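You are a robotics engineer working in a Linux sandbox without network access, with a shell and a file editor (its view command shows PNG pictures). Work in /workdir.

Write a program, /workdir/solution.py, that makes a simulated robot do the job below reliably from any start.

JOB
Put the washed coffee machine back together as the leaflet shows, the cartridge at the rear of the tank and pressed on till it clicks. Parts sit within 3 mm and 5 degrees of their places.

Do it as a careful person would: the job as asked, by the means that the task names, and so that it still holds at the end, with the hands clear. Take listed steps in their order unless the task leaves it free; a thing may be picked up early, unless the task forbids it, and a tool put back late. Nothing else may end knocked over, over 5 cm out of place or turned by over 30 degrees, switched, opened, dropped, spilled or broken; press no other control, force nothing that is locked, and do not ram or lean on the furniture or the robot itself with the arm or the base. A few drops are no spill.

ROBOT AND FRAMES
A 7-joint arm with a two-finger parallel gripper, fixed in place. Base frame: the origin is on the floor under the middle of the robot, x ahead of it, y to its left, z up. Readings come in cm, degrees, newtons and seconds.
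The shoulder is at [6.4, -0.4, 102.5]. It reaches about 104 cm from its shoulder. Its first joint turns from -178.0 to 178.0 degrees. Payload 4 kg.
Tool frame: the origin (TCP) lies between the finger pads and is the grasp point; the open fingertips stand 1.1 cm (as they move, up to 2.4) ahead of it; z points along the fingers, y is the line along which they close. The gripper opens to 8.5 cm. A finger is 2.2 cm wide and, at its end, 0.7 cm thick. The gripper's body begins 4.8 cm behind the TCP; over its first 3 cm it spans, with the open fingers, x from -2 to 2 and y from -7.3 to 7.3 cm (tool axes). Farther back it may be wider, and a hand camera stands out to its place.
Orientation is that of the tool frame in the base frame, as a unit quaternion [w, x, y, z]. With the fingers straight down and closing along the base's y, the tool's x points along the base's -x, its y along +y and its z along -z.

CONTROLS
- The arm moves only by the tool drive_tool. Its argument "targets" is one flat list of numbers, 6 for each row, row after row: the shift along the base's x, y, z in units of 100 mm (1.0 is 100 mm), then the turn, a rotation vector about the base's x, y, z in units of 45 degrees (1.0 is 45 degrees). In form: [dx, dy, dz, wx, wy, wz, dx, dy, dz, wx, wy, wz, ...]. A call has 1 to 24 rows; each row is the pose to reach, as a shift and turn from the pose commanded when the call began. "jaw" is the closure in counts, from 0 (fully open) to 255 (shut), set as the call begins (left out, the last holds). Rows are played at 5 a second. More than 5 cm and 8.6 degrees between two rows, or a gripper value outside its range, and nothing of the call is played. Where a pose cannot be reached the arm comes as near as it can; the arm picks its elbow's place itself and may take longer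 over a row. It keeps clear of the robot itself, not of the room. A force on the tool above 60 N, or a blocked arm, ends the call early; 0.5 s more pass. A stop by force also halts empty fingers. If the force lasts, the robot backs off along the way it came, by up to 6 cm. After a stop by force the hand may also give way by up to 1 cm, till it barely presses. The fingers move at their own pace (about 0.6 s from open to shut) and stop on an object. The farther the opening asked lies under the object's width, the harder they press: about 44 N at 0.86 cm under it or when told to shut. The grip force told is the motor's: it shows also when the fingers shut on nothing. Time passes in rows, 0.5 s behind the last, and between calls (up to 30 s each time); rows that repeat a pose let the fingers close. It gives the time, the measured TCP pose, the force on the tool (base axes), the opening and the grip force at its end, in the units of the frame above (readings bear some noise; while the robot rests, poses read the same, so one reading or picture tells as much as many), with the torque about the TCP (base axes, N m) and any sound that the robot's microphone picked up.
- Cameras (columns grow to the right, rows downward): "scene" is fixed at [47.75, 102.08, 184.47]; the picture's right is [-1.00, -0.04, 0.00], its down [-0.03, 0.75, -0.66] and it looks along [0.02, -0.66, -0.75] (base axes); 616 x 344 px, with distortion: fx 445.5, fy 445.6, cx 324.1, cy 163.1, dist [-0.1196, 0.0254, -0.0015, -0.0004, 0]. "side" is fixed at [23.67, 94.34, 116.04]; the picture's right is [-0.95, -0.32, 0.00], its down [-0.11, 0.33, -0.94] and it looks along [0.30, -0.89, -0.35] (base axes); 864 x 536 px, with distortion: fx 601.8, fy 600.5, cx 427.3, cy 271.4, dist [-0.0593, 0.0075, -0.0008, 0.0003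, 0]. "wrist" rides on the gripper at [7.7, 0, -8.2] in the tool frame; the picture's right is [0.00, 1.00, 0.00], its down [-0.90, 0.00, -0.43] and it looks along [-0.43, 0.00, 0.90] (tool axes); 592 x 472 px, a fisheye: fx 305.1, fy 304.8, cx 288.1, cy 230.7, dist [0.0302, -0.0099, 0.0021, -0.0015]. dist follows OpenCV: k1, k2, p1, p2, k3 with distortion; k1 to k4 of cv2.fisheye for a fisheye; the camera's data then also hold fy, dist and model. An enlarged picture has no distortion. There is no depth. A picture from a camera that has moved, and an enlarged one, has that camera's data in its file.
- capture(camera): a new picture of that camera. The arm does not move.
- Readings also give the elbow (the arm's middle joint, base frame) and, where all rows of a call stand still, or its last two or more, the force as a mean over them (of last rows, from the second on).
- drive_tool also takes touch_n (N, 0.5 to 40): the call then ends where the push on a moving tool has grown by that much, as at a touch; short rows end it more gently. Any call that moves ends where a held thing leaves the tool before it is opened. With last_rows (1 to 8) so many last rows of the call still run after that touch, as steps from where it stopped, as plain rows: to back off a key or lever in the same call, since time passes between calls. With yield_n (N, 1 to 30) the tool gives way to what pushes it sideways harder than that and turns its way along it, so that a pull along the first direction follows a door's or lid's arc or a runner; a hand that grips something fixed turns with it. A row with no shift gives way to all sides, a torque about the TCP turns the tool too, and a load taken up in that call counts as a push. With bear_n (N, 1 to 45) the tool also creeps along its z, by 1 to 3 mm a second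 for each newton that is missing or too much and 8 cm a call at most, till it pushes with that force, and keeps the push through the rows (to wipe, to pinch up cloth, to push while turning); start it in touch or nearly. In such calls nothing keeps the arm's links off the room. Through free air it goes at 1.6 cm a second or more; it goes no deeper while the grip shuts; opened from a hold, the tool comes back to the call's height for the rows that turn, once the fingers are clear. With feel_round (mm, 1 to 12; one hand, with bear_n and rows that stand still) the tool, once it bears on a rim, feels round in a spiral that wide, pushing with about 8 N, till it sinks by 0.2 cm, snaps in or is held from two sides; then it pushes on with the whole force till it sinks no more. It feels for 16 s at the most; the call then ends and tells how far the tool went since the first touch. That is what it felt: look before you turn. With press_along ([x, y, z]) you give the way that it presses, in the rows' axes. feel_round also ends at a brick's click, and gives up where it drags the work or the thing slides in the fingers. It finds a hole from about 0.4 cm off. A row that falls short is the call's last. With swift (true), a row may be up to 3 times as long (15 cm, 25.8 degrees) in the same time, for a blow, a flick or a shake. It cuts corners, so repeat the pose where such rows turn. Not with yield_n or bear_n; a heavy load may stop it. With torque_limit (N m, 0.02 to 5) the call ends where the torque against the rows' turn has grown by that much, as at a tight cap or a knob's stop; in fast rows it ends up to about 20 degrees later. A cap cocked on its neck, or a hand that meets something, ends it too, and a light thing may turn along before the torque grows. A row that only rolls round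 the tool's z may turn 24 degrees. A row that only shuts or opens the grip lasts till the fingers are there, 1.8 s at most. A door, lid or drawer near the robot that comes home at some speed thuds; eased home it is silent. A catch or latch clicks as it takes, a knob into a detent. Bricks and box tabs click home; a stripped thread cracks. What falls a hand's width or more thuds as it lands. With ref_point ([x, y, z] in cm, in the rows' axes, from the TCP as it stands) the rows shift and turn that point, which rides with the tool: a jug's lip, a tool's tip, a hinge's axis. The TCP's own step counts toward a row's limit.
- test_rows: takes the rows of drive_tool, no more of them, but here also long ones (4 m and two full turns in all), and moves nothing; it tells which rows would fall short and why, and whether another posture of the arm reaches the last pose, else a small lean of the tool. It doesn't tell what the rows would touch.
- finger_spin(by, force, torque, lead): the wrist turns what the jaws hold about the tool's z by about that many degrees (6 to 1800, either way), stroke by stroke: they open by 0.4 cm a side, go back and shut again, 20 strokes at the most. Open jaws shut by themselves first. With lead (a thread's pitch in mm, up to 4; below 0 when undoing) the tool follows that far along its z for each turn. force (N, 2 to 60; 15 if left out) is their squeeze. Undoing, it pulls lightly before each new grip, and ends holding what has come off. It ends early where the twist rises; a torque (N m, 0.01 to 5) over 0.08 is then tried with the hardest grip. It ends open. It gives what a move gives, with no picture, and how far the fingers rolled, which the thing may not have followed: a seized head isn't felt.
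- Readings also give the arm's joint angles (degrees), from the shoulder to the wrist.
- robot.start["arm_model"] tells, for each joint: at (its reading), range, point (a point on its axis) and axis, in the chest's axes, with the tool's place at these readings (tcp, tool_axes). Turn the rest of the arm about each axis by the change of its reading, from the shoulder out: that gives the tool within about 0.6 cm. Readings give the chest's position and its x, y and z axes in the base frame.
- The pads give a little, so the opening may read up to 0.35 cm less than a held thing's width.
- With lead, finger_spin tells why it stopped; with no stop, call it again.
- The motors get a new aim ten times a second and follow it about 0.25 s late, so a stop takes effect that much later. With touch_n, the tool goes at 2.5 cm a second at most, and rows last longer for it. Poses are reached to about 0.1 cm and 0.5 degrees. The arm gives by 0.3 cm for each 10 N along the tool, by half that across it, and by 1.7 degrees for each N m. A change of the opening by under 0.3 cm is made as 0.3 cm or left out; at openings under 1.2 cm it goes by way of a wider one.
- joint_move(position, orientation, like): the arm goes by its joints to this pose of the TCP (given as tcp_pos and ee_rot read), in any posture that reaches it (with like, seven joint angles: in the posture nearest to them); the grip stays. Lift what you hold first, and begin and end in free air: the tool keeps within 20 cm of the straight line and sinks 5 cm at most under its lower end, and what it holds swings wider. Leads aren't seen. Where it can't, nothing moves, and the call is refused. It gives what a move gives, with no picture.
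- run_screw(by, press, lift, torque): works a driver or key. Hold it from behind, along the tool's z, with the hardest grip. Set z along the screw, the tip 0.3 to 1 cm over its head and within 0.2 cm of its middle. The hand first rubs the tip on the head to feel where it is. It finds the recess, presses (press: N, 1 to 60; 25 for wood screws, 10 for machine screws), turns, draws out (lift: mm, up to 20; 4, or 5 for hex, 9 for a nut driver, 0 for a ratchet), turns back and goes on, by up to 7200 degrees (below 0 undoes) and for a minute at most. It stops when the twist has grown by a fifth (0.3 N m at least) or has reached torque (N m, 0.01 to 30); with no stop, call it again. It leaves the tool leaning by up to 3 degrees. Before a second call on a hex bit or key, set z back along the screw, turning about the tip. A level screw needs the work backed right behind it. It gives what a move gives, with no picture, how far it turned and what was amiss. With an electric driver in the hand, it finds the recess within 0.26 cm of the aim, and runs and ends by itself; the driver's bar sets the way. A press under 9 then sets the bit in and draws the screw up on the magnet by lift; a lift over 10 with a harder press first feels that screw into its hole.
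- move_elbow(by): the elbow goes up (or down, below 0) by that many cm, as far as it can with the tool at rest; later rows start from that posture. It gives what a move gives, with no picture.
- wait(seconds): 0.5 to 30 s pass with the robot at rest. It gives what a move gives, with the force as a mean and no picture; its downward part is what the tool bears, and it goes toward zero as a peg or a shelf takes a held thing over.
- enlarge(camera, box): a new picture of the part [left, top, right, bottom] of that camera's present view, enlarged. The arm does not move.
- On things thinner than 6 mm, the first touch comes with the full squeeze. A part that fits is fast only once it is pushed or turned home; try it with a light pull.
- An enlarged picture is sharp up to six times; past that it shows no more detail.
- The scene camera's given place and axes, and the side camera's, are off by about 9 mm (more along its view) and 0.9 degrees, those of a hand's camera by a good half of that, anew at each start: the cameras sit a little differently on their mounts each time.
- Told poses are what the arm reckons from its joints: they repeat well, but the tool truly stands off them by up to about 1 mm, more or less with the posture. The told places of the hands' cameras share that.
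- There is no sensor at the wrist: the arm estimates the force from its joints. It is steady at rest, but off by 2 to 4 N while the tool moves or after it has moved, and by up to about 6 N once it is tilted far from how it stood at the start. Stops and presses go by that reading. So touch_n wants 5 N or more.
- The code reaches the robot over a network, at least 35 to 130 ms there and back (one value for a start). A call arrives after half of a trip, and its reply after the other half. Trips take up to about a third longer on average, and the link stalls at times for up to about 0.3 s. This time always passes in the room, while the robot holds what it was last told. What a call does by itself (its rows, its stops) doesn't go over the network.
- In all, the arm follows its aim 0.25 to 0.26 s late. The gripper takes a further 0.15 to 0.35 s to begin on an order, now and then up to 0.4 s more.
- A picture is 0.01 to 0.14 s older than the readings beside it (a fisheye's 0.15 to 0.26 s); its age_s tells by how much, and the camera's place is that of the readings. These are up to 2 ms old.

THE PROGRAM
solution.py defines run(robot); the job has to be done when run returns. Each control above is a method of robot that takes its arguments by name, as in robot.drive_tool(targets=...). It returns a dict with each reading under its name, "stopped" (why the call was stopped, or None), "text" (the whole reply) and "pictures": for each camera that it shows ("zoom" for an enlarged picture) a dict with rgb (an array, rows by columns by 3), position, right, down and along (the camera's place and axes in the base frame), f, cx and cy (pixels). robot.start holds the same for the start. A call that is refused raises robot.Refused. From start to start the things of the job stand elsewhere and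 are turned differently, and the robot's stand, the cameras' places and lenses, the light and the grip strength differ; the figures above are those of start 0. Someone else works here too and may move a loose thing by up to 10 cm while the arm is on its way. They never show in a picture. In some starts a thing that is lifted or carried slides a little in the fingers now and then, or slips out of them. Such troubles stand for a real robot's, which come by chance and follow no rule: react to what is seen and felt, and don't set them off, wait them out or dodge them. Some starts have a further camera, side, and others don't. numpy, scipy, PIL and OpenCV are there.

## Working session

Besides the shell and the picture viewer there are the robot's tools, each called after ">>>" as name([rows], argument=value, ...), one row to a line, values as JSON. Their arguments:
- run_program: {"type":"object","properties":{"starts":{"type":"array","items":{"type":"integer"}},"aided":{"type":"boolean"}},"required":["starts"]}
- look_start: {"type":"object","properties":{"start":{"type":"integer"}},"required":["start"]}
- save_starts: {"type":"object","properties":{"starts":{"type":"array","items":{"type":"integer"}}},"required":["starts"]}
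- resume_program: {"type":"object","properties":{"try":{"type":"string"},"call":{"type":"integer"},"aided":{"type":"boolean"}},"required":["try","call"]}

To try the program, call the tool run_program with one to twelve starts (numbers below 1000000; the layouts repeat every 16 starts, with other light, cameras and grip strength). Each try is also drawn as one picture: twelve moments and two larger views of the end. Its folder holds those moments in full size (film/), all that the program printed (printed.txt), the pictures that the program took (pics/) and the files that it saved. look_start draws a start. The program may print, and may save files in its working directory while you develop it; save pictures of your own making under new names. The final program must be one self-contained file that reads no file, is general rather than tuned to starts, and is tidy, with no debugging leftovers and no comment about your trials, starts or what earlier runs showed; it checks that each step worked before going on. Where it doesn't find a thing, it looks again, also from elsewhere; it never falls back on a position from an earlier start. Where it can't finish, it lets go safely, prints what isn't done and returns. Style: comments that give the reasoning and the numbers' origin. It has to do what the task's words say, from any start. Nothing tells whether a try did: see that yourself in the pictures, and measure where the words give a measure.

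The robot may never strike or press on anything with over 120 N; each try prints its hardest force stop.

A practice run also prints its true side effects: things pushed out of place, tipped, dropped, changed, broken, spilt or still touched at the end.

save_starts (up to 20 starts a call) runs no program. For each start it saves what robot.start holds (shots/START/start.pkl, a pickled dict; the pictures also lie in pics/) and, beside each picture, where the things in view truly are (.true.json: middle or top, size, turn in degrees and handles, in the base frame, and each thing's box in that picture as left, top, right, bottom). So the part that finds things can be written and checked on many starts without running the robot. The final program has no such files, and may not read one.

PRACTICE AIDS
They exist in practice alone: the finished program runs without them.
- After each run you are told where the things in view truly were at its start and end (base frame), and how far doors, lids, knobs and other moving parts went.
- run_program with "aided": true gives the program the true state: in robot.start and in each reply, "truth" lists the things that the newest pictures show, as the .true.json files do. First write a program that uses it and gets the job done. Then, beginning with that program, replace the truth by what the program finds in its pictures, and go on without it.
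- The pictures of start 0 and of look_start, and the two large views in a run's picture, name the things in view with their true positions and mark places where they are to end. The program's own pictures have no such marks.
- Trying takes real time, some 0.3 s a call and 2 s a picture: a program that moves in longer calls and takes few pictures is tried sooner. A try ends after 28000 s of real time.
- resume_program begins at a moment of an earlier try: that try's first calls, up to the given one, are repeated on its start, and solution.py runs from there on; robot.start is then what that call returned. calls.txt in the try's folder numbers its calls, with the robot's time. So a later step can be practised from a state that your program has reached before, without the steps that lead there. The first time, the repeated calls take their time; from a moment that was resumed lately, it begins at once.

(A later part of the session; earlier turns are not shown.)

```bash
cd /workdir && cat src/f_plan.py src/e_scene.py
```

```text
from e_scene import *


# ----------------------------------------------------------------------------------------
# Choosing grips. A part has to be held in a way that suits both where it lies and where it is
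# to go. Where there is none, it is set down on the way and taken again.
# ----------------------------------------------------------------------------------------
# The open fingers stand this far off each side of a part: three times the camera's usual error.
# Where room is short, as in the machine, less has to do.
GAP, TIGHT_GAP = 0.5, 0.3
# The hand comes in along its fingers from this far, where the camera sees past their tips.
APPROACH = 6.0
# How far the fingertips pass a site, how far it is off the pads' middle line, and the cost of that.
BITES = [(2.0, 0, 0), (1.3, 0, 0.1), (0.8, 0, 0.3), (0.5, 0, 0.7),
         (0.8, 0.5, 0.7), (0.8, -0.5, 0.7), (0.45, 0.6, 1.3), (0.45, -0.6, 1.3), (0.35, 0.8, 2.0), (0.35, -0.8, 2.0)]
# Setting a part down and taking it again costs as much as a poor grip.
REGRIP = 3.0
# The way that the wrist camera looks, in the tool's frame.
SIGHT = np.array([-0.43, 0, 0.9])


def opened(width, gap=GAP):
    return min(round(width + 2 * gap, 1), FULL_OPENING)


def hands(openings):
    """The hand's balls for each of these openings."""
    return np.array([hand_balls(round(float(opening), 1)) for opening in openings])


@functools.lru_cache(maxsize=None)
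def grips(name):
    """All the ways to hold a part: tool poses in its frame, their widths and their costs."""
    part, found = PARTS[name], []
    for site in part.sites:
        z = unit(np.cross(site.across, np.cross(-Z if abs(site.across[2]) < 0.9 else X, site.across)))
        poses, costs = zip(*[(frame(site.point, np.cross(y, z), y, z) @ turn(Y, lean)
                              @ shift(side, 0, bite - fingertip(site.width)), site.cost + cost)
                             for y in (site.across, -site.across) for lean in range(0, 360, 10)
                             for bite, side, cost in BITES])
        poses, costs = np.array(poses), np.array(costs)
        # Nothing but the pads may touch the part, neither on the way in nor while they shut.
        for opening, back in [(site.width + 0.4, 0)] + [(opened(site.width), back) for back in (0, 1.5, 3, APPROACH)]:
            balls = placed(poses @ shift(0, 0, -back), hand_balls(round(opening, 1)))
            free = gaps_to(part.model, np.eye(4), balls, 0.3).min(-1) > (0.25 if back else 0.1)
            poses, costs = poses[free], costs[free]
        found.append((poses, np.full(len(poses), site.width), costs))
    return [np.concatenate(column) for column in zip(*found)]


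class Station:
    """A place for a part, in its `base` or on the table; it comes in straight down by `depth`.
    `cost` holds what each grip (a column) costs there in each way that the hand may stand (a
    row). At first that is `extra` and the strain on the arm; `check` adds the nearness of other things.
    With `tilts`, a choice of poses at that place, the part is left there to fall over."""

    def __init__(self, planner, pose, base=None, depth=0.0, extra=0.0, tilts=None):
        self.planner, self.pose, self.base, self.depth, self.tilts = planner, pose, base, depth, tilts
        self.approach, self.gap = (APPROACH / 2, TIGHT_GAP) if base == 'machine' else (APPROACH, planner.gap)
        if base == 'block' and planner.name == 'scoop':
            # Its bowl, 2.4 cm wider than its handle, has to slide down between the fingers.
            self.gap += 1.2
        falls = np.arange(0, planner.part.fall + 0.1, 0.5) if base else [0]
        likenesses = planner.part.likenesses()
        if planner.name == 'pipe' and not base:
            # Its ends are alike, so where it lies either may become its top.
            likenesses = [*likenesses, *(shift(2 * planner.part.model.middle) @ turn(X, 180) @ likenesses)]
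        self.ways = [(shift(0, 0, fall) @ pose @ tilt @ likeness, roll, fall) for tilt in tilts or [np.eye(4)]
                     for likeness in likenesses for roll in planner.rolls for fall in falls]
        self.seated = np.array([fall == 0 for _, _, fall in self.ways])
        tools = np.array([self.tool(way, slice(None)) for way in range(len(self.ways))])
        _, _, up = np.moveaxis(tools[..., 2, :3], -1, 0)
        tips = tools[..., 2, 3] + up * fingertip(planner.widths) - 1.1 * np.abs(tools[..., 2, 0])
        likely = (up < 0.1) & (tips > planner.scene.height + 0.1)
        tools, arm = tools[likely], planner.arm
        self.cost = np.full(likely.shape, np.inf, np.float32)
        # An upright hand sees and feels best, and a camera that looks up can't line a part up with its holder.
        blind = np.maximum(angle_between(tools[:, :3, :3] @ SIGHT, -Z) - 65, 0) * bool(base)
        self.cost[likely] = (np.max([arm.strain(poses) for poses in (tools, *self.ends(tools))], 0) + (blind / 15) ** 2
                             + (angle_between(tools[:, :3, 2], -Z) / 60) ** 2 + shunning(tools, planner.scene.failed))
        self.cost += np.array([[(roll / 6) ** 2 + 0.7 * fall + extra] for _, roll, fall in self.ways])
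        self.checked = ~np.isfinite(self.cost).any(0)

    def tool(self, way, grip):
        pose, roll, _ = self.ways[way]
        return pose @ self.planner.grips[grip] @ shift(0, 0, 1.5) @ turn(X, roll) @ shift(0, 0, -1.5)

    def ends(self, tools):
        """Where the hand is, clear of the station, without the part and with it."""
        return tools @ shift(0, 0, -self.approach), shift(0, 0, self.depth + 1.2) @ tools

    def check(self, chosen):
        planner = self.planner
        ways, columns = np.nonzero(np.isfinite(self.cost[:, chosen]))
        columns = chosen[columns]
        tools = np.array([self.tool(way, grip) for way, grip in zip(ways, columns)])
        shut, wide = hands(planner.widths[columns]), hands(opened(w, self.gap) for w in planner.widths[columns])
        back, above = self.ends(tools)
        gaps = np.full(len(tools), 1.5)
        for poses, balls in ((tools, wide), (tools, shut), (tools @ shift(0, 0, -2), wide), (back, wide),
                             (shift(0, 0, self.depth / 2) @ tools, shut), (above, shut)):
            free = gaps > 0.2
            # The table is flat and its height is known well, so the hand may go nearer to it.
            gaps[free] = np.minimum(gaps[free], planner.scene.clearance(
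                arm_balls(planner.arm, poses[free], balls[free]), [planner.name], 1.5, table_spare=0.6))
        # A part that slides the last of the way must not land on the hand.
        falling = ~self.seated[ways]
        if falling.any():
            after = np.array([inv(pose) @ shift(0, 0, fall) for pose, _, fall in self.ways])[ways[falling]] @ tools[falling]
            room = np.min([gaps_to(planner.part.model, np.eye(4), placed(after @ shift(0, 0, -out), wide[falling]), 1).min(-1)
                           for out in (0, 1.5, 3)], 0)
            gaps[falling] *= room > 0.15
        self.cost[ways, columns] += np.where(gaps > 0.2, 2 * (1 - gaps / 1.5) ** 2, np.inf)
        self.checked[chosen] = True


class Planner:
    """Finds the cheapest way to get a part to its seat, from where it lies or, with `held` (the
    tool's pose in its frame, and the width), from the hand."""

    def __init__(self, arm, scene, name, held=None):
        self.arm, self.scene, self.name, self.part, self.held = arm, scene, name, PARTS[name], held
        self.grips, self.widths, self.costs = grips(name)
        self.block = scene.poses.get('block')
        if held:
            self.grips, self.widths, self.costs = (
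                np.concatenate([[own], rest]) for own, rest in zip((*held, 0), grips(name)))

    def next_step(self, seat, to_seat=True):
        """The station that the hand goes to next, the part's pose and the tool's there, and the
        grip's width. Without `to_seat` the part is set down on the way in any case."""
        for self.total, self.path in self.plans(seat, to_seat):
            if self.path:
                station, grip = self.path[0]
                way = np.where(station.seated | bool(self.held), station.cost[:, grip], np.inf).argmin()
                if not station.base:
                    station.pose = station.ways[way][0]
                return station, station.ways[way][0], station.tool(way, grip), self.widths[grip], self.grips[grip]
        raise NoGrip(f'no grip gets the {self.name} to its place')

    def plans(self, seat, to_seat):
        """The best plan by ever more daring means; its steps are None where there is none."""
        # Rolling the hand about its x gains reach, but the part has to tip as it is taken or let go.
        for self.gap, self.rolls in ((GAP, [0]), (TIGHT_GAP, [0, -2, 2]), (GAP, [0, -4, 4, -8, 8, -14, 14])):
            start = None if self.held else self.present()
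            goal = Station(self, seat, 'machine', self.part.depth)
            best = self.cheapest(start, goal, []) if to_seat else (np.inf, None)
            if best[0] > 2.5 * REGRIP:
                best = min(best, self.cheapest(start, goal, self.stopovers(), to_seat), key=lambda plan: plan[0])
            yield best
        # A part that has fallen over may be beyond that. It is then set down on an edge, as nearly
        # the right way up as the hand can bring it, and falls the rest of the way.
        part, self.rolls = self.part, [0]
        down = -part.rests[0][2, :3] @ part.likenesses()[:, :3, :3]
        fallen = 180 if self.held else angle_between(down @ start.pose[:3, :3].T, -Z).min()
        for spot, _, _ in sorted(self.free_spots(), key=lambda place: -place[1])[:1]:
            for tilt in np.arange(15, fallen - 10, 15):
                tilts = [part.grounded(turn(Z, yaw) @ part.rests[0] @ turn(radial(side), tilt))
                         for yaw in range(0, 360, 45) for side in (range(0, 360, 45) if part.turns else [90])]
                yield self.cheapest(start, Station(self, shift(spot), tilts=tilts), [])

    def present(self):
        base = self.scene.bases.get(self.name)
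        return Station(self, self.scene.poses[self.name], base, {'machine': self.part.depth, 'block': BLOCK_DEPTH}.get(base, 0))

    def free_spots(self):
        """The four best free places on the table in easy reach, each with the room that there is round
        it and what it is worse by than the first."""
        scene, part = self.scene, self.part
        x, y = np.meshgrid(np.arange(-46, 47, 2.0), np.arange(-28, 15, 2.0))
        spots = apply(scene.table, np.column_stack([x.ravel(), y.ravel(), np.ones(x.size)]))
        radius = np.linalg.norm(spots[:, :2] - self.arm.shoulder[:2], axis=1)
        room = np.full(len(spots), 14.0)
        for model, pose in scene.bodies(without=[self.name]):
            room = np.minimum(room, gaps_to(model, pose, np.column_stack([spots, 0 * radius]), 14))
        # The longer a part is carried, the likelier it is to slip on the way.
        here = scene.poses.get(self.name, self.arm.pose)
        carried = sum(np.linalg.norm(spots[:, :2] - pose[:2, 3], axis=1) for pose in (here, scene.poses['machine']))
        merit = np.where(room > np.linalg.norm(part.model.half[:2]) + 2.5,
                         np.minimum(room, 10) - np.abs(radius - 50) / 3 - carried / 6, -np.inf)
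        found, most = [], merit.max()
        while len(found) < 4 and np.isfinite(merit.max()):
            best = merit.argmax()
            found.append((spots[best] - Z, room[best], (most - merit[best]) / 4))
            merit[np.linalg.norm(spots - spots[best], axis=1) < 12] = -np.inf
        return found

    def stopovers(self):
        """The part's steady rests on the free spots, and the hole in the block that suits it."""
        scene, part, stations = self.scene, self.part, []
        for (spot, room, worse), rest in itertools.product(self.free_spots(), part.rests[:part.steady]):
            turns = part.turns if abs(rest[2, 2]) > 0.99 else 1
            if room > np.abs(apply(rest, part.model.points)[:, :2]).max() + 2.5:
                stations += [Station(self, shift(spot) @ turn(Z, yaw) @ rest, extra=worse)
                             for yaw in (np.arange(0, 360 / turns, 45) if turns else [0])]
        if self.name in BLOCK_HOLES and 'block' in scene.poses:
            stations += [Station(self, scene.poses['block'] @ BLOCK_HOLES[self.name] @ turn(Z, yaw), 'block', BLOCK_DEPTH)
                         for yaw in (range(0, 360, 30) if part.turns else [0])]
        return stations

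    def cheapest(self, start, goal, stopovers, to_seat=True):
        """The cost and the (station, grip) steps of the best plan with up to two stopovers. Plans
        are made on what is known, and what they rely on is then checked, till one holds."""
        stations = [goal, *stopovers] + [start] * (not self.held)
        first = np.where(np.arange(len(self.grips)) == 0, 0, np.inf)

        def rows(station):
            # Unchecked grips are expected to cost a little more, or all would be checked in turn.
            return np.array([station.cost.min(0), station.cost[station.seated].min(0)]) + 0.7 * ~station.checked

        put, take = table = np.stack([rows(station) for station in stations], 1)
        between = slice(1, 1 + len(stopovers))
        while True:
            # onward[n][s, g]: the cost from bringing the part to station s in grip g, with n stopovers left.
            onward = []
            left = np.r_[0, np.full(len(stopovers), np.inf)]
            for _ in range(3):
                onward.append(put[:len(left)] + self.costs + left[:, None])
                left[1:] = REGRIP + (take[between] + onward[-1].min(0)).min(1)
            if not to_seat:
                onward[-1][0] = np.inf
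            path, through = [], []
            here, taking = start, (first if self.held else take[-1])
            total = np.min(taking + onward[-1].min(0))
            if not np.isfinite(total):
                return np.inf, None
            for ahead in onward[::-1]:
                costs = taking + ahead
                index, grip = np.unravel_index(costs.argmin(), costs.shape)
                for station in filter(None, (here, stations[index])):
                    path.append((station, grip))
                    through.append(costs[index])
                here, taking = stations[index], take[index]
                if here is goal:
                    break
            if all(station.checked[grip] for station, grip in path):
                return total, path
            for (station, grip), costs in zip(path, through):
                if not station.checked[grip]:
                    order = np.argsort(costs)
                    station.check(order[~station.checked[order] & np.isfinite(costs[order])][:16])
                    table[:, stations.index(station)] = rows(station)
from d_arm import *


# ----------------------------------------------------------------------------------------
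# Where things are, and ways between them.
# ----------------------------------------------------------------------------------------
def placed(poses, balls):
    """Balls given in a frame, for each of that frame's poses."""
    centres = balls[..., :3] @ np.swapaxes(poses[..., :3, :3], -1, -2) + poses[..., None, :3, 3]
    return np.concatenate([centres, np.broadcast_to(balls[..., 3:], (*centres.shape[:-1], 1))], -1)


def gaps_to(model, pose, balls, most):
    """How far each ball is from a thing; no more is told than `most`."""
    gaps = np.full(balls.shape[:-1], float(most))
    local = apply(inv(pose), balls[..., :3])
    outside = np.abs(local - model.middle) - model.half
    near = np.maximum(np.maximum(outside[..., 0], outside[..., 1]), outside[..., 2]) - balls[..., 3] < most
    gaps[near] = np.minimum(model.distance(local[near]) - balls[..., 3][near], most)
    return gaps


class Scene:
    """The table and the poses of the things on it. A part in the hand is not among them.
    `bases` tells for parts in the machine or the block which of the two they are in.
    `perched` names parts that lie anyhow on other things, and `failed` holds tool poses at which
    something went wrong."""

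    def __init__(self, table):
        self.table, self.poses, self.bases, self.perched, self.failed = table, {}, {}, set(), []

    @property
    def height(self):
        return self.table[2, 3]

    def group(self, name):
        """A thing and the parts that are in it."""
        return [name] + [part for part, base in self.bases.items() if base == name]

    def bodies(self, names=None, without=()):
        return [(PARTS[name].model, self.poses[name]) for name in (self.poses if names is None else names)
                if name not in without]

    def move(self, name, motion):
        for part in self.group(name):
            self.poses[part] = motion @ self.poses[part]

    def remove(self, name):
        self.bases.pop(name, None)
        self.perched.discard(name)
        return self.poses.pop(name, None)

    def too_low(self, balls, least):
        """How much each set of balls lacks to be over the height `least`, and over all things within
        10 cm: so far each may have been moved since it was seen. The leaflet stands out of the way."""
        safe = np.full(balls.shape[:-1], least)
        for model, pose in self.bodies(without=['leaflet']):
            top = apply(pose, model.points)[:, 2].max() + 1
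            if top > least:
                level = balls[..., :3] * [1, 1, 0] + apply(pose, model.middle) * Z
                outside = np.maximum(np.abs(apply(inv(pose), level) - model.middle) - model.half, 0)
                safe = np.where(np.linalg.norm(outside, axis=-1) < 10 + balls[..., 3], np.maximum(safe, top), safe)
        return np.max(safe - balls @ [0, 0, 1, -1], -1, initial=0)

    def clearance(self, balls, without=(), most=3.0, table_spare=0.0):
        """The least gap of each set of balls to the table, the room and the things. Walls and a
        counter stand just past the table's ends and back."""
        if not balls.size:
            return np.zeros(balls.shape[:-2])
        x, y, z = np.moveaxis(apply(inv(self.table), balls[..., :3]), -1, 0)
        room = np.minimum(TABLE_HALF[0] - np.abs(x), TABLE_HALF[1] - y) - balls[..., 3]
        gaps = np.minimum(room, (z - balls[..., 3]) * (1 + table_spare))
        flat = balls.reshape(-1, 4)
        low, high = (flat[:, :3] - flat[:, 3:]).min(0), (flat[:, :3] + flat[:, 3:]).max(0)
        for model, pose in self.bodies(without=without):
            middle = apply(pose, model.middle)
            if np.linalg.norm(middle - np.clip(middle, low, high)) < model.reach + most:
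                gaps = np.minimum(gaps, gaps_to(model, pose, balls, most))
        return np.minimum(gaps.min(-1), most)


def shunning(poses, failed):
    """An added cost for tool poses within 2 cm and 15 degrees of ones that led to trouble."""
    return sum(2.0 * ((np.linalg.norm(poses[:, :3, 3] - pose[:3, 3], axis=1) < 2)
                      & (np.sum(poses[:, :3, :3] * pose[:3, :3], (1, 2)) > 1 + 2 * np.cos(np.radians(15))))
               for pose in failed)


def arm_balls(arm, poses, balls):
    """The hand's balls at each pose, and the forearm's, which may pass low over the machine."""
    wrist = arm.wrist(poses)[..., None, :]
    forearm = arm.shoulder + wrist + np.array([[0.2], [0.4], [0.6]]) * (elbow_up(wrist)[0] - wrist)
    forearm = np.concatenate([forearm, np.full((*forearm.shape[:-1], 1), 5.0)], -1)
    return np.concatenate([placed(poses, balls), forearm], -2)


def swing_angles(arm, scene, first, last, kind):
    """Rows of joint angles from first to last, or None if the arm can't go that way. Joints that
    turn evenly take the hand round an 'arc'. 'straight' keeps the TCP on the chord of that;
    'round' is for a hand that swings out too far near an end of the table, and does it over the middle."""
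    between = (first + last) / 2
    if kind == 'round':
        between[0] = heading(scene.table[:3, 3] - arm.shoulder)
    angles = np.concatenate([np.linspace(first, between, 21), np.linspace(between, last, 21)[1:]])
    if kind == 'straight':
        poses = arm.forward(angles)
        poses[:, :3, 3] = np.linspace(*poses[[0, -1], :3, 3], len(poses))
        for row in range(1, len(poses) - 1):
            angles[row] = arm.angles_for(poses[row], angles[row - 1, 4])
        span = np.linalg.norm(arm.wrist(poses), axis=1)
        if (np.abs(np.diff(angles, axis=0)).max() > 15 or np.any(np.abs(angles[:, 4:]) > (130, 116, 170))
                or span.max() > FARTHEST + 0.4 or span.min() < NEAREST):
            return None
    return angles


def route(arm, scene, goal, hands, least, may_rise=True, carrying=False, in_stages=False):
    """A way up, joint angles that swing over, and a way down to a pose. `hands` are the hand's
    balls as its fingers move, which they do before it goes down. It is the lowest route that keeps
    2.5 cm from everything, or as near to that as its ends allow, and that over a distance is
    nowhere too low. `in_stages` it may be only the first stretch of a lower route, with no way
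    down. None if no route is free."""
    ends, held = np.array([arm.pose, goal]), [hands[0], hands[0], np.concatenate(hands), hands[-1]]
    lowest = [np.min(placed(pose, balls) @ [0, 0, 1, -1]) for pose, balls in zip(ends, held[1:])]
    lowest[0] = lowest[0] if may_rise else np.inf
    near = np.linalg.norm((goal - arm.pose)[:2, 3]) < 6 and np.linalg.norm(rotvec(goal @ inv(arm.pose))) < 30
    heights = [0] * bool(near) + list(np.arange(least + 1.5, scene.height + 52, 3))
    kinds = [('straight', False, 0)] * bool(carrying) + [
        (kind, plumb, worse + 0.2 * bool(carrying)) for kind, plumb, worse in (('arc', False, 0), ('arc', True, 0.3), ('round', False, 0.5))]
    best, stage = (-np.inf, None, 0), None
    for (kind, plumb, worse), height in itertools.product(kinds, heights):
        if best[0] > -0.15 - worse:
            break
        up, down = (arm.rise(pose, height - low if height - low > 0.7 else 0, plumb) for pose, low in zip(ends, lowest))
        angles = swing_angles(arm, scene, arm.angles if len(up) == 1 else arm.angles_for(up[-1], arm.angles[4]),
                              arm.angles_for(down[-1], arm.posture(goal)[3]), kind)
        if angles is None:
            continue
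        over = arm.forward(angles)
        legs = [np.concatenate([leg[:1], paced(leg, 2.0)]) if len(leg) > 1 else leg for leg in (up, over, down[-1:], down[::-1])]
        around = [arm_balls(arm, leg, balls) for leg, balls in zip(legs, held)]
        gaps = np.concatenate([scene.clearance(leg) for leg in around])
        gone = np.linalg.norm(np.concatenate(legs)[:, None, :3, 3] - ends[:, :3, 3], axis=-1)
        spare = gaps - np.minimum(2.5, np.min(gaps[[0, -1]] + 0.1 * gone, 1))
        if not near:
            spare[len(legs[0]):-len(legs[3])] -= 0.1 * np.concatenate([scene.too_low(leg, least) for leg in around[1:3]])
        if gaps.min() > min(0.3, gaps[0], gaps[-1]) - 0.1 and spare.min() - worse > best[0] + 0.02:
            best = (spare.min() - worse, (up, angles, down[::-1]), height)
        last_free = np.argmax(spare < -0.1) - 1 - len(legs[0])
        if in_stages and kind == 'straight' and not stage and 0 < last_free < len(legs[1]):
            end = legs[1][last_free]
            if np.linalg.norm((end - up[-1])[:2, 3]) > 6 and np.isfinite(arm.strain(end)):
                stage = ((up, angles[:1 + np.linalg.norm(over - end, axis=(1, 2)).argmin()], None), height)
    return stage[0] if stage and stage[1] < best[2] - 4 else best[1]


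@functools.lru_cache(maxsize=None)
def sight_frames():
    """Frames whose z looks down at the origin, up to 50 degrees off the vertical, rolled all round."""
    return np.array([turn(radial(side), slant) @ turn(Z, roll) @ FINGERS_DOWN
                     for slant in range(0, 51, 10) for side in range(0, 360 if slant else 1, 30)
                     for roll in range(0, 360, 20)])


def viewpoints(arm, scene, camera, target, distance, balls):
    """Tool poses that put the target 14 degrees above the middle of the wrist picture, clear of
    the fingers, with their costs and their lines of sight."""
    sights = sight_frames()
    poses = shift(target) @ sights @ shift(0, 0, -distance) @ turn(X, -14) @ inv(camera.on_tool)
    cost = arm.strain(poses) + np.abs(arm.posture(poses)[:, 5]) / 200 + shunning(poses, scene.failed)
    fit_for_it = np.isfinite(cost)
    poses, cost, sights = poses[fit_for_it], cost[fit_for_it], sights[fit_for_it]
    clear = scene.clearance(arm_balls(arm, poses, balls), most=4) >= 4
    return poses[clear], cost[clear], sights[clear, :3, 2]
```

```bash
cd /workdir && cat src/b_parts.py && ls runs | tail -15 && cat dev/t_lineup.py && cat lg
```

```text
from a_geometry import *


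# ----------------------------------------------------------------------------------------
# The parts. All sizes were measured by laying these shapes over close-up pictures, to about
# half a millimetre. A part's z runs up from its underside as it sits in the machine. The
# machine's x runs from its tower to its hot plate; its front, with the switch, faces -y.
# ----------------------------------------------------------------------------------------
class Site:
    """A place to grip: the point between the pads, the line along which they close and the
    width there. `cost` is what it is worse by than the part's best site."""

    def __init__(self, point, across, width, cost=0.0):
        self.point, self.across, self.width, self.cost = np.array(point, float), unit(across), width, cost


class Part:
    """A model with what is needed to find, hold and fit it.

    downs:   roughly the directions (own axes) on which it can rest, the usual one first
    steady:  on how many of those it may be set down
    turns:   in how many turns about its z it is the same; 0 for a round part
    seat:    its place in the machine's frame
    carrier: the thing that it has to fit closely there
    guide:   a second thing that it has to fit, and that gives way to it
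    depth:   how far it has to come straight down onto its seat
    rim:     how high over its seat it stops if it misses that
    fall:    how far it may slide by itself, if the hand has no room to go along
    play:    how far it can shift (cm), lean and turn (degrees) in its seat
    mark:    for a part whose ends look much alike, the colour that tells them apart
    loose:   whether it has room to be centred in its carrier after it has gone in
    """

    def __init__(self, solids, hull=None, downs=(-Z,), steady=1, turns=1, seat=(0, 0, 0), carrier='machine',
                 guide=None, depth=0.0, rim=None, fall=0.0, play=(0.1, 1, 1.5), mark=None, loose=False, sites=()):
        self.model, self.turns, self.play, self.mark, self.sites = Model(solids, hull), turns, play, mark, sites
        self.seat, self.carrier, self.guide, self.steady, self.loose = shift(seat), carrier, guide, steady, loose
        self.depth, self.rim, self.fall = depth, rim or depth, fall
        self.rests = [self.rest(unit(down)) for down in downs]

    def rest(self, down):
        """Its pose on the face of its convex hull that is nearest to `down`."""
        normals = ConvexHull(self.model.points).equations[:, :3]
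        down = normals[np.argmax(normals @ down)]
        axis = np.cross(down, -Z)
        return self.grounded(turn(unit(axis) if np.linalg.norm(axis) > 1e-6 else X, angle_between(down, -Z)))

    def grounded(self, pose):
        """The part, turned as in that pose, centred on the origin with its lowest point at no height."""
        points = apply(pose, self.model.points)
        middle = (points.min(0) + points.max(0)) / 2
        return shift(-middle[0], -middle[1], -points[:, 2].min()) @ pose

    def likenesses(self):
        """The turns about its z that leave it the same; every 15 degrees for a round part."""
        return np.array([turn(Z, a) for a in np.linspace(0, 360, self.turns or 24, endpoint=False)])


def radial(angle):
    return turn(Z, angle)[:3, 0]


TOWER, POST, PLATE = shift(-8.5, 0, 0), shift(-3, 0, 0), shift(5, 0, 0)
SCOOP_SOCKET = shift(-2.2, -5.2, 0)
NOZZLE = 13.5 * X
BOWL = shift(0, 0, 7.7) @ turn(X, 90)
JUG_HANDLE = [(4.2, 0, 7.3), (6.6, 0, 7.31), (7.6, 0, 6.6), (7.69, 0, 5.5), (7.41, 0, 2.0)]
# The holes of the drying block. The tube's, once it is free, takes the scoop's handle with room to spare.
BLOCK_HOLES = {'pipe': shift(-7, 0, 0.4), 'tube': shift(0, 0, 0.4), 'scoop': shift(0, 0, 0.4)}
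BLOCK_DEPTH = 2.8
# The leaflet is an A3 sheet that leans back, printed with five by three frames.
SHEET = shift(0, -7.5, 0.45) @ turn(X, 60)

PARTS = {
    'machine': Part([
        Box(12.5, 7, (0.25, 2.65), 'dark', 0.45),
        Box(3.6, 6.2, (2.25, 11), 'steel', 0.4, TOWER),
        *walls(3.0, 5.6, (11, 11.88), 0.5, 'dark', 0.15, TOWER),
        Box((-4.9, -1.4), 2.4, (2.25, 14), 'dark', 0.2),
        Box(0.7, 1.5, (13.6, 17), 'steel', 0.2, POST),
        ring(4.75, 5.3, 2.65, 3.1, 'dark', PLATE),
        Lathe([(0.46, 2.65), (0.9, 2.65), (0.9, 5.55), (0.55, 5.55), (0.46, 5.46)], 'dark', SCOOP_SOCKET),
        Box((-10, -7.8), (-7.4, -6.9), (0.7, 1.7), 'red', 0.1)]),
    # Of the block's three holes, which differ in size, the middle one looks the same from both ends.
    'block': Part([
        Box(9.5, 3, (0, 0.42), 'white'), Box(9.5, 2, (0.3, 3.2), 'white'), rod(0.575, 3.1, 3.201, 'dark')], turns=2),
    'leaflet': Part(
        [Box((x - 4, x + 4), (y + 0.05, y + 8.67), (-0.1, 0), 'paper', 0, SHEET)
         for x in np.arange(-2, 3) * 8.1 for y in 0.75 + np.arange(3) * 8.72]
        + [Box(21, (0, 29.7), (-0.4, -0.05), 'paper', 0, SHEET)],
        hull=[Box(21, (-0.5, 29.7), (-1, 0.5), place=SHEET), Box(21, (0, 11), (0, 13))], downs=()),

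    'tank': Part(
        [*walls(2.65, 5.25, (0, 10), 0.25, 'teal', 0.12), Box(2.7, 5.3, (0.01, 0.35), 'teal'),
         Lathe([(0.65, 0.35), (1.05, 0.35), (1.05, 2.5), (0.8, 2.5), (0.65, 2.35)], 'dark'),
         rod(0.6, 0.35, 1.2, 'white', 0.12, shift(0, 3.2, 0))],
        downs=(-Z, X, -X, Y, -Y, Z), seat=(-8.5, 0, 11), depth=0.9, play=(0.1, 0, 1), mark='white',
        sites=[Site((0, 0, 9.2), X, 5.8)]
        + [Site((0, y, z), X, 5.8, 1.0) for y in (-3.5, 3.5) for z in (9.2, 5, 1.5)]
        + [Site((0, y, 9.2), Y, 0.25, 2.5) for y in (-5.375, 5.375)]
        + [Site((x, 0, 9.2), X, 0.25, 2.5) for x in (-2.775, 2.775)]),
    'cartridge': Part(
        [Lathe([(0, 0), (1.3, 0), (1.3, 4.87), (1.11, 5.06), (0, 5.06)], 'white'),
         Lathe([(0, 5.06), (0.65, 5.06), (0.65, 8.6), (0.55, 8.7), (0, 8.7)], 'blue')],
        downs=(X, -Z), steady=2, turns=0, seat=(-8.5, 3.2, 11.35), carrier='tank', depth=9.7, play=(0.03, 5, 0),
        sites=[Site((0, 0, 8.1), Y, 1.3), Site((0, 0, 6.8), Y, 1.3, 0.5),
               Site((0, 0, 4.2), Y, 2.6), Site((0, 0, 2.8), Y, 2.6)]),
    'pipe': Part(
        [rod(0.6, 0, 11.7, 'steel', 0.15)],
        downs=(X, -Z), turns=0, seat=(-8.5, 0, 11.35), carrier='tank', depth=9.7, rim=2.15, play=(0.05, 3, 0),
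        sites=[Site((0, 0, 11), Y, 1.2), Site((0, 0, 8.5), Y, 1.2, 0.5), Site((0, 0, 6), Y, 1.2, 0.5)]),
    'tank lid': Part(
        [Box(2.9, 5.5, (0.55, 0.83), 'dark'), Box(2.52, 5.13, (0, 0.55), 'dark'),
         ring(0.73, 1.0, 0.55, 0.831, 'dark')]
        + [Box(0.58, (s * 2.23, s * 4.58), (0.6, 2.44), 'dark', 0.16) for s in (-1, 1)],
        downs=(-Z, Z, (0.57, 0, 0.82)), turns=2, seat=(-8.5, 0, 20.45), carrier='tank', guide='pipe',
        depth=2.7, rim=0.55, play=(0.13, 0, 1.5), loose=True,
        sites=[Site((0, 3.4, 2.0), X, 1.16), Site((0, 3.4, 2.0), Y, 2.35, 1.0),
               Site((0, 3.5, 0.69), X, 5.8, 3.0), Site((2.3, 0, 0.41), Z, 0.83, 3.0)]),
    'jug': Part(
        [Lathe([(0, 0), (4.6, 0), (4.6, 5.16), (3.7, 7.15), (0, 7.15)], 'glass'),
         ring(3.63, 3.73, 7.19, 7.96, 'dark'), Box((3.7, 4.28), 0.58, (6.84, 7.87), 'dark')]
        + [rod(0.58, 0, np.linalg.norm(np.subtract(b, a)), 'dark', 0, along(a, b))
           for a, b in zip(JUG_HANDLE, JUG_HANDLE[1:])],
        downs=(-Z, Z, (0.52, 0.85, 0), (0.52, -0.85, 0)), seat=(5, 0, 2.65), depth=1.0, rim=0.45,
        play=(0.15, 0, 5),
        sites=[Site((0, 0, 7.65), radial(a), 7.46, abs(a - 90) / 100) for a in range(30, 151, 15)]
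        + [Site((6.9, 0, 6.9), Y, 1.16, 3.0), Site((7.6, 0, 4), Y, 1.16, 3.0)]),
    'jug lid': Part(
        [Lathe([(0.56, 0), (3.09, 0), (3.09, 0.75), (3.8, 0.75), (3.8, 1.1), (1.6, 1.1), (1.6, 2.2),
                (0.72, 2.2), (0.56, 2.04)], 'dark')],
        downs=(-Z, Z, (0.45, 0, 0.89)), turns=0, seat=(5, 0, 9.9), depth=0.8, play=(0.4, 0, 0),
        sites=[Site((0, 0, 1.9), Y, 3.2), Site((0, 0, 0.92), Y, 7.6, 3.0), Site((3.0, 0, 0.55), Z, 1.1, 3.0)]),
    'tube': Part(
        [rod(0.49, 0, 7.56, 'red', 0.1),
         Lathe([(0.39, 7.56), (1.1, 7.56), (1.1, 8.5), (0.7, 8.5), (0.39, 8.23)], 'red')],
        downs=((1, 0, -0.08), Z, -Z), turns=0, seat=(5, 0, 4.55), carrier='jug lid', depth=7.6, fall=1.0,
        loose=True,
        sites=[Site((0, 0, 8.3), Y, 2.2), Site((0, 0, 5.2), Y, 0.98, 0.5)]),
    'bracket': Part(
        [*walls(0.74, 1.55, (0, 2.78), 0.37, 'dark'), Box((1.1, 4.5), 1.57, (0, 0.79), 'dark'),
         Lathe([(3.11, 0), (4.3, 0), (4.3, 0.79), (3.23, 0.79), (3.11, 0.67)], 'dark', shift(8, 0, 0))],
        downs=(-Z, (0.18, 0, 1), (-0.3, 1, 0), (-0.3, -1, 0)), seat=(-3, 0, 14), depth=3.0,
        sites=[Site((0, 0, 2.1), Y, 3.84), Site((0, 0, 2.1), X, 2.22, 0.5), Site((2.6, 0, 0.55), Y, 3.14, 1.5)]
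        + [Site((8, 0, 0.55) + 3.7 * radial(a), radial(a), 1.3, 3.0) for a in range(-135, 136, 45)]
        + [Site((8, 0, 0.4) + 3.7 * radial(a), Z, 0.79, 3.0) for a in (-90, 0, 90)]),
    # The bracket sags by a degree on its post, so what it carries sits 0.13 cm low.
    'basket': Part(
        [Lathe([(0, 0), (2.79, 0), (3.02, 1.42), (3.73, 1.42), (4.51, 6), (4.21, 6), (3.46, 1.7),
                (2.7, 1.7), (2.7, 0.41), (0, 0.41)], 'brown')],
        downs=(-Z, Z, (1, 0, -0.17)), turns=0, seat=(5, 0, 13.27), carrier='bracket', depth=1.6,
        # Flat pads on the curved wall stand 0.15 cm wider than it is thick.
        sites=[Site((4.2, 0, 5.5), (0.986, 0, -0.168), 0.45), Site((0, 0, 0.8), Y, 5.85, 2.0)]),
    'mesh': Part(
        [Lathe([(0, 0), (2.2, 0), (3.54, 4.31), (3.7, 4.31), (3.7, 4.61), (3.45, 4.61), (2.1, 0.22),
                (0, 0.22)], 'gold'),
         rod(0.29, 0.2, 3.1, 'dark'), rod(0.7, 3.02, 4.72, 'dark', 0.1)],
        downs=(-Z, Z, (1, 0, -0.35)), turns=0, seat=(5, 0, 13.67), carrier='basket', depth=5.7, rim=1.3,
        play=(0.2, 1, 0), loose=True,
        sites=[Site((0, 0, 4.3), Y, 1.4), Site((0, 0, 4.46), Y, 7.4, 2.0),
               Site((3.35, 0, 4.2), (0.955, 0, -0.297), 0.5, 3.0), Site((0, 0, 0.4), Y, 5.0, 3.0)]),
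    # It leans with the basket, so it is set 0.1 cm back: that brings its knob under the outlet's nozzle.
    'basket lid': Part(
        [Lathe([(0.7, 0), (3.9, 0), (3.9, 0.59), (4.6, 0.59), (4.6, 0.8), (1.18, 0.88), (1.18, 3.7),
                (0.83, 3.7), (0.7, 3.57)], 'dark')],
        downs=(-Z, (0.64, 0, 0.77), Z), turns=0, seat=(4.9, 0, 18.68), depth=0.7, rim=0.6, play=(0.3, 1, 0),
        sites=[Site((0, 0, 3.1), Y, 2.36), Site((3.6, 0, 0.4), Z, 0.8, 3.0), Site((0, 0, 0), Y, 7.8, 3.0)]),
    # The scoop stands on the tip of its handle with the bowl open to the front.
    'scoop': Part(
        [rod(0.4, 0, 6.56, 'white', 0.1), Lathe([(0, -0.9), (1.1, -0.9), (1.6, 0.9), (0, 0.9)], 'white', BOWL)],
        downs=(-Y, Y, (1, 0.28, -0.16), (-1, 0.28, -0.16), -Z), steady=2, seat=(-2.2, -5.2, 2.65), depth=3.0,
        fall=2.0, play=(0.06, 3, 8),
        sites=[Site((0, 0, 8.75), Y, 1.8)]
        + [Site((0, 0, z), across, 0.8, 0.5 + (z < 3)) for z in (1.0, 2.0, 3.0, 3.8, 4.6) for across in (X, Y)]),
    'outlet arm': Part(
        [Box((-1.1, 14.6), 1.1, (1.18, 2.4), 'steel', 0.32), ring(0.65, 1.07, 0, 1.18, 'dark'),
         Lathe([(0, 0), (0.52, 0), (0.52, 0.57), (1.06, 0.57), (1.06, 1.18), (0, 1.18)], 'red', shift(NOZZLE))],
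        downs=(-Z, Z, Y, -Y), seat=(-8.5, 0, 21.9), carrier='pipe', guide='basket lid', depth=1.3, mark='red',
        loose=True,
        sites=[Site((x, 0, 2.0), Y, 2.2, abs(x - 6.75) / 6) for x in (2.5, 6.75, 11)]
        + [Site((6.75, 0, 1.79), Z, 1.22, 1.0), Site((0, 0, 0.4), X, 2.14, 2.0)]
        + [Site((x, 0, 1.4), Y, 2.2, 2.0) for x in (2.5, 11)]),
}
# These two stand on feet and a prop that their models leave out.
PARTS['machine'].rests = PARTS['leaflet'].rests = [np.eye(4)]

# The leaflet's steps. Its last picture shows both the scoop and the outlet arm.
ORDER = ['tank', 'cartridge', 'pipe', 'tank lid', 'jug', 'jug lid', 'tube', 'bracket', 'basket', 'mesh',
         'basket lid', 'scoop', 'outlet arm']

# The table's top is 120 x 70 cm. Its frame lies in the middle of the top, y away from the robot.
TABLE_HALF = np.array([60.0, 35.0])
TABLE_HEIGHT = 74.0
TABLE_TOP = Model([Box(*TABLE_HALF, (-0.01, 0))])


# ----------------------------------------------------------------------------------------
# The hand, in the tool's frame: the gripper's linkage, its body, the camera and the wrist.
# ----------------------------------------------------------------------------------------
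FULL_OPENING = 8.5


def fingertip(opening):
    """How far the fingertips stand ahead of the TCP: they swing on links of 5.75 cm."""
    return np.sqrt(5.75 ** 2 - (opening / 2 - 0.57) ** 2) - 3.3


def hand_solids(opening):
    half, tip, share = opening / 2, fingertip(opening), opening / FULL_OPENING
    knuckle, heel = (half + 0.75, tip - 4.45), (half + 2.55, tip - 5.1)
    elbow = (5.55 + 0.9 * share, -6.4 - 2.4 * share)

    def link(a, b, length, width, thickness):
        place = shift(0, *np.add(a, b) / 2) @ turn(X, np.degrees(np.arctan2(a[0] - b[0], b[1] - a[1])))
        return Box(width, thickness, length / 2 + thickness, place=place)

    finger = [Box(1.1, (half, half + 0.7), (tip - 3.75, tip)),
              Box(1.1, (half + 0.4, half + 1.3), (tip - 4.2, tip - 0.65)),
              link(knuckle, heel, 1.9, 1.5, 0.65), link((1.32, -7.75), knuckle, 5.75, 1.95, 0.65),
              link(heel, elbow, 4.6, 1.5, 0.8), link(elbow, (3.06, -8.35), 3.2, 1.5, 0.9)]
    other = [Box(*box.half, place=turn(Z, 180) @ box.place) for box in finger]
    return finger + other + [Box(2.0, 2.2, (-8.9, -4.9)), Box((-5.3, -3), 1.6, (-12, -8)),
                             Box((3, 9.8), 1.3, (-11.6, -8.2)), Box((3, 7.7), 4.6, (-16.2, -13.6))]


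@functools.lru_cache(maxsize=None)
def finger_model(opening):
    """The fingers and the palm, which hide things from the wrist camera."""
    return Model(hand_solids(opening)[:12] + [Box(2.0, 2.6, (-8.9, -5.35))])


@functools.lru_cache(maxsize=None)
def hand_balls(opening):
    """Balls (x, y, z, radius) that fill the hand and the wrist, for quick tests against things."""
    half, tip = opening / 2, fingertip(opening)
    # Balls leave corners out, so those of the fingertips are added as points.
    balls = [(x, s * y, tip, 0) for x in (-1.1, 1.1) for y in (half + 0.1, half + 0.7) for s in (-1, 1)]
    for box in hand_solids(opening):
        radius = box.half.min()
        spans = [np.linspace(-h, h, 1 + int(np.ceil(h / radius - 1e-6))) for h in box.half - radius]
        centres = apply(box.place, np.stack(np.meshgrid(*spans), -1).reshape(-1, 3))
        # The larger bodies are known less exactly than the fingers and get some room to spare.
        balls += [(*centre, radius + 0.3 * (radius > 1)) for centre in centres]
    balls += [(0, 0, -11.2, 4.3)] + [(0, 0, z, 4.8) for z in np.arange(-14.5, -33, -4)]
    return np.array(balls)
023_start1023
023_start1027
023_start1030
023_start1034
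023_start1037
024_start1029
024_start1031
024_start1032
024_start1033
024_start1035
024_start1036
024_start1038
024_start1039
024_start1040
024_start1041
"""relative error (held part vs machine) at line-ups, with variants of the machine's z give"""
from t_route import *
import re
def job_of(d,s):
    r=R(); r.start=d['start']; job=Job(r); job.scene.poses={k:frame(p[:3,3],*p[:3,:3].T) for k,p in s['poses'].items()}; job.scene.bases=dict(s['bases']); job.scene.table[:]=s['table']; job.camera.mount=s['mount']
    job.held,job.grip,job.width,job.lost=s['held'],s['grip'],s['width'],dict(s['lost']); vars(job).update(s['extra'])
    job.arm.pose,job.arm.angles,job.arm.opening=s['tool'],s['angles'],s['opening']; return job
if __name__=='__main__':
  rows=[]
  for run in sorted(glob.glob('/workdir/runs/01[67]_*')+glob.glob('/workdir/runs/02*')):
    if not os.path.exists(run+'/shots.pkl'): continue
    d=pickle.load(open(run+'/shots.pkl','rb')); L=open(run+'/log.txt').read().split('\n')
    ns=[int(L[i+1].split('view')[1]) for i,l in enumerate(L) if '> line_up' in l and 'view' in L[i+1] and any('refit machine' in x for x in L[i:i+30])]
    for n in ns:
        v,s,nx=getview(d,n)
        if not s['held'] or 'coffee machine' not in s['fresh']: continue
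        T={TRUTH_NAMES.get(k):t for k,t in s['things'].items() if k in s['fresh']}
        if s['held'] not in T: continue
        job=job_of(d,s); v.camera=job.camera; name=s['held']
        if np.linalg.norm((job.in_hand()[0][1]-job.seat(name))[:2,3])>1.5: continue
        job.grip=nx['grip'] if nx['held']==name else s['grip']
        model,pose=job.in_hand()[0]; eh=apply(pose,model.middle)-T[name]['centre']
        M=shift(T['machine']['centre'])@turn(Z,T['machine']['yaw'])@shift(-PARTS['machine'].model.middle-[0,0.2,-0.125])
        out=[]
        for gz,gt in ((0,0),(0.02,0),(0.1,0),(0.1,0.3)):
            g=job.guess('machine',loose=0.5); g.give[2]=gz; g.give[3:5]=gt
            g=refine([v],g,job.others('machine'),0.35)
            em=apply(g.pose,PARTS[name].seat[:3,3]+model.middle)-apply(M,PARTS[name].seat[:3,3]+model.middle)
            out.append(eh-em)
        slant=angle_between(v.pose[:3,2],-Z)
        rows.append((slant,name,run.split('/')[-1],n,np.array(out)))
  pickle.dump(rows,open('/workdir/tmp/lineup.pkl','wb'))
  for lo,hi in ((0,25),(25,40),(40,55),(55,70),(70,120)):
    E=np.array([r[4] for r in rows if lo<=r[0]<hi])
    if len(E): print(lo,hi,len(E),'xy rms',np.sqrt((E[...,:2]**2).sum(-1).mean(0)),'p90',np.percentile(np.linalg.norm(E[...,:2],axis=-1),90,axis=0),'z',E[...,2].mean(0),E[...,2].std(0))
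#!/bin/sh
# lg RUN FROM TO [pattern to drop] : log lines between these calls
awk -v a=$2 -v b=$3 '{n=substr($0,2,4)+0; if (n>=a && n<=b) print}' /workdir/runs/$1/log.txt | grep -Ev "${4:-^$}" | sed 's/stopped in row \([0-9]*\): the force on the tool changed.*/TOUCH@\1/; s/  */ /g' | cut -c1-${W:-190}
```

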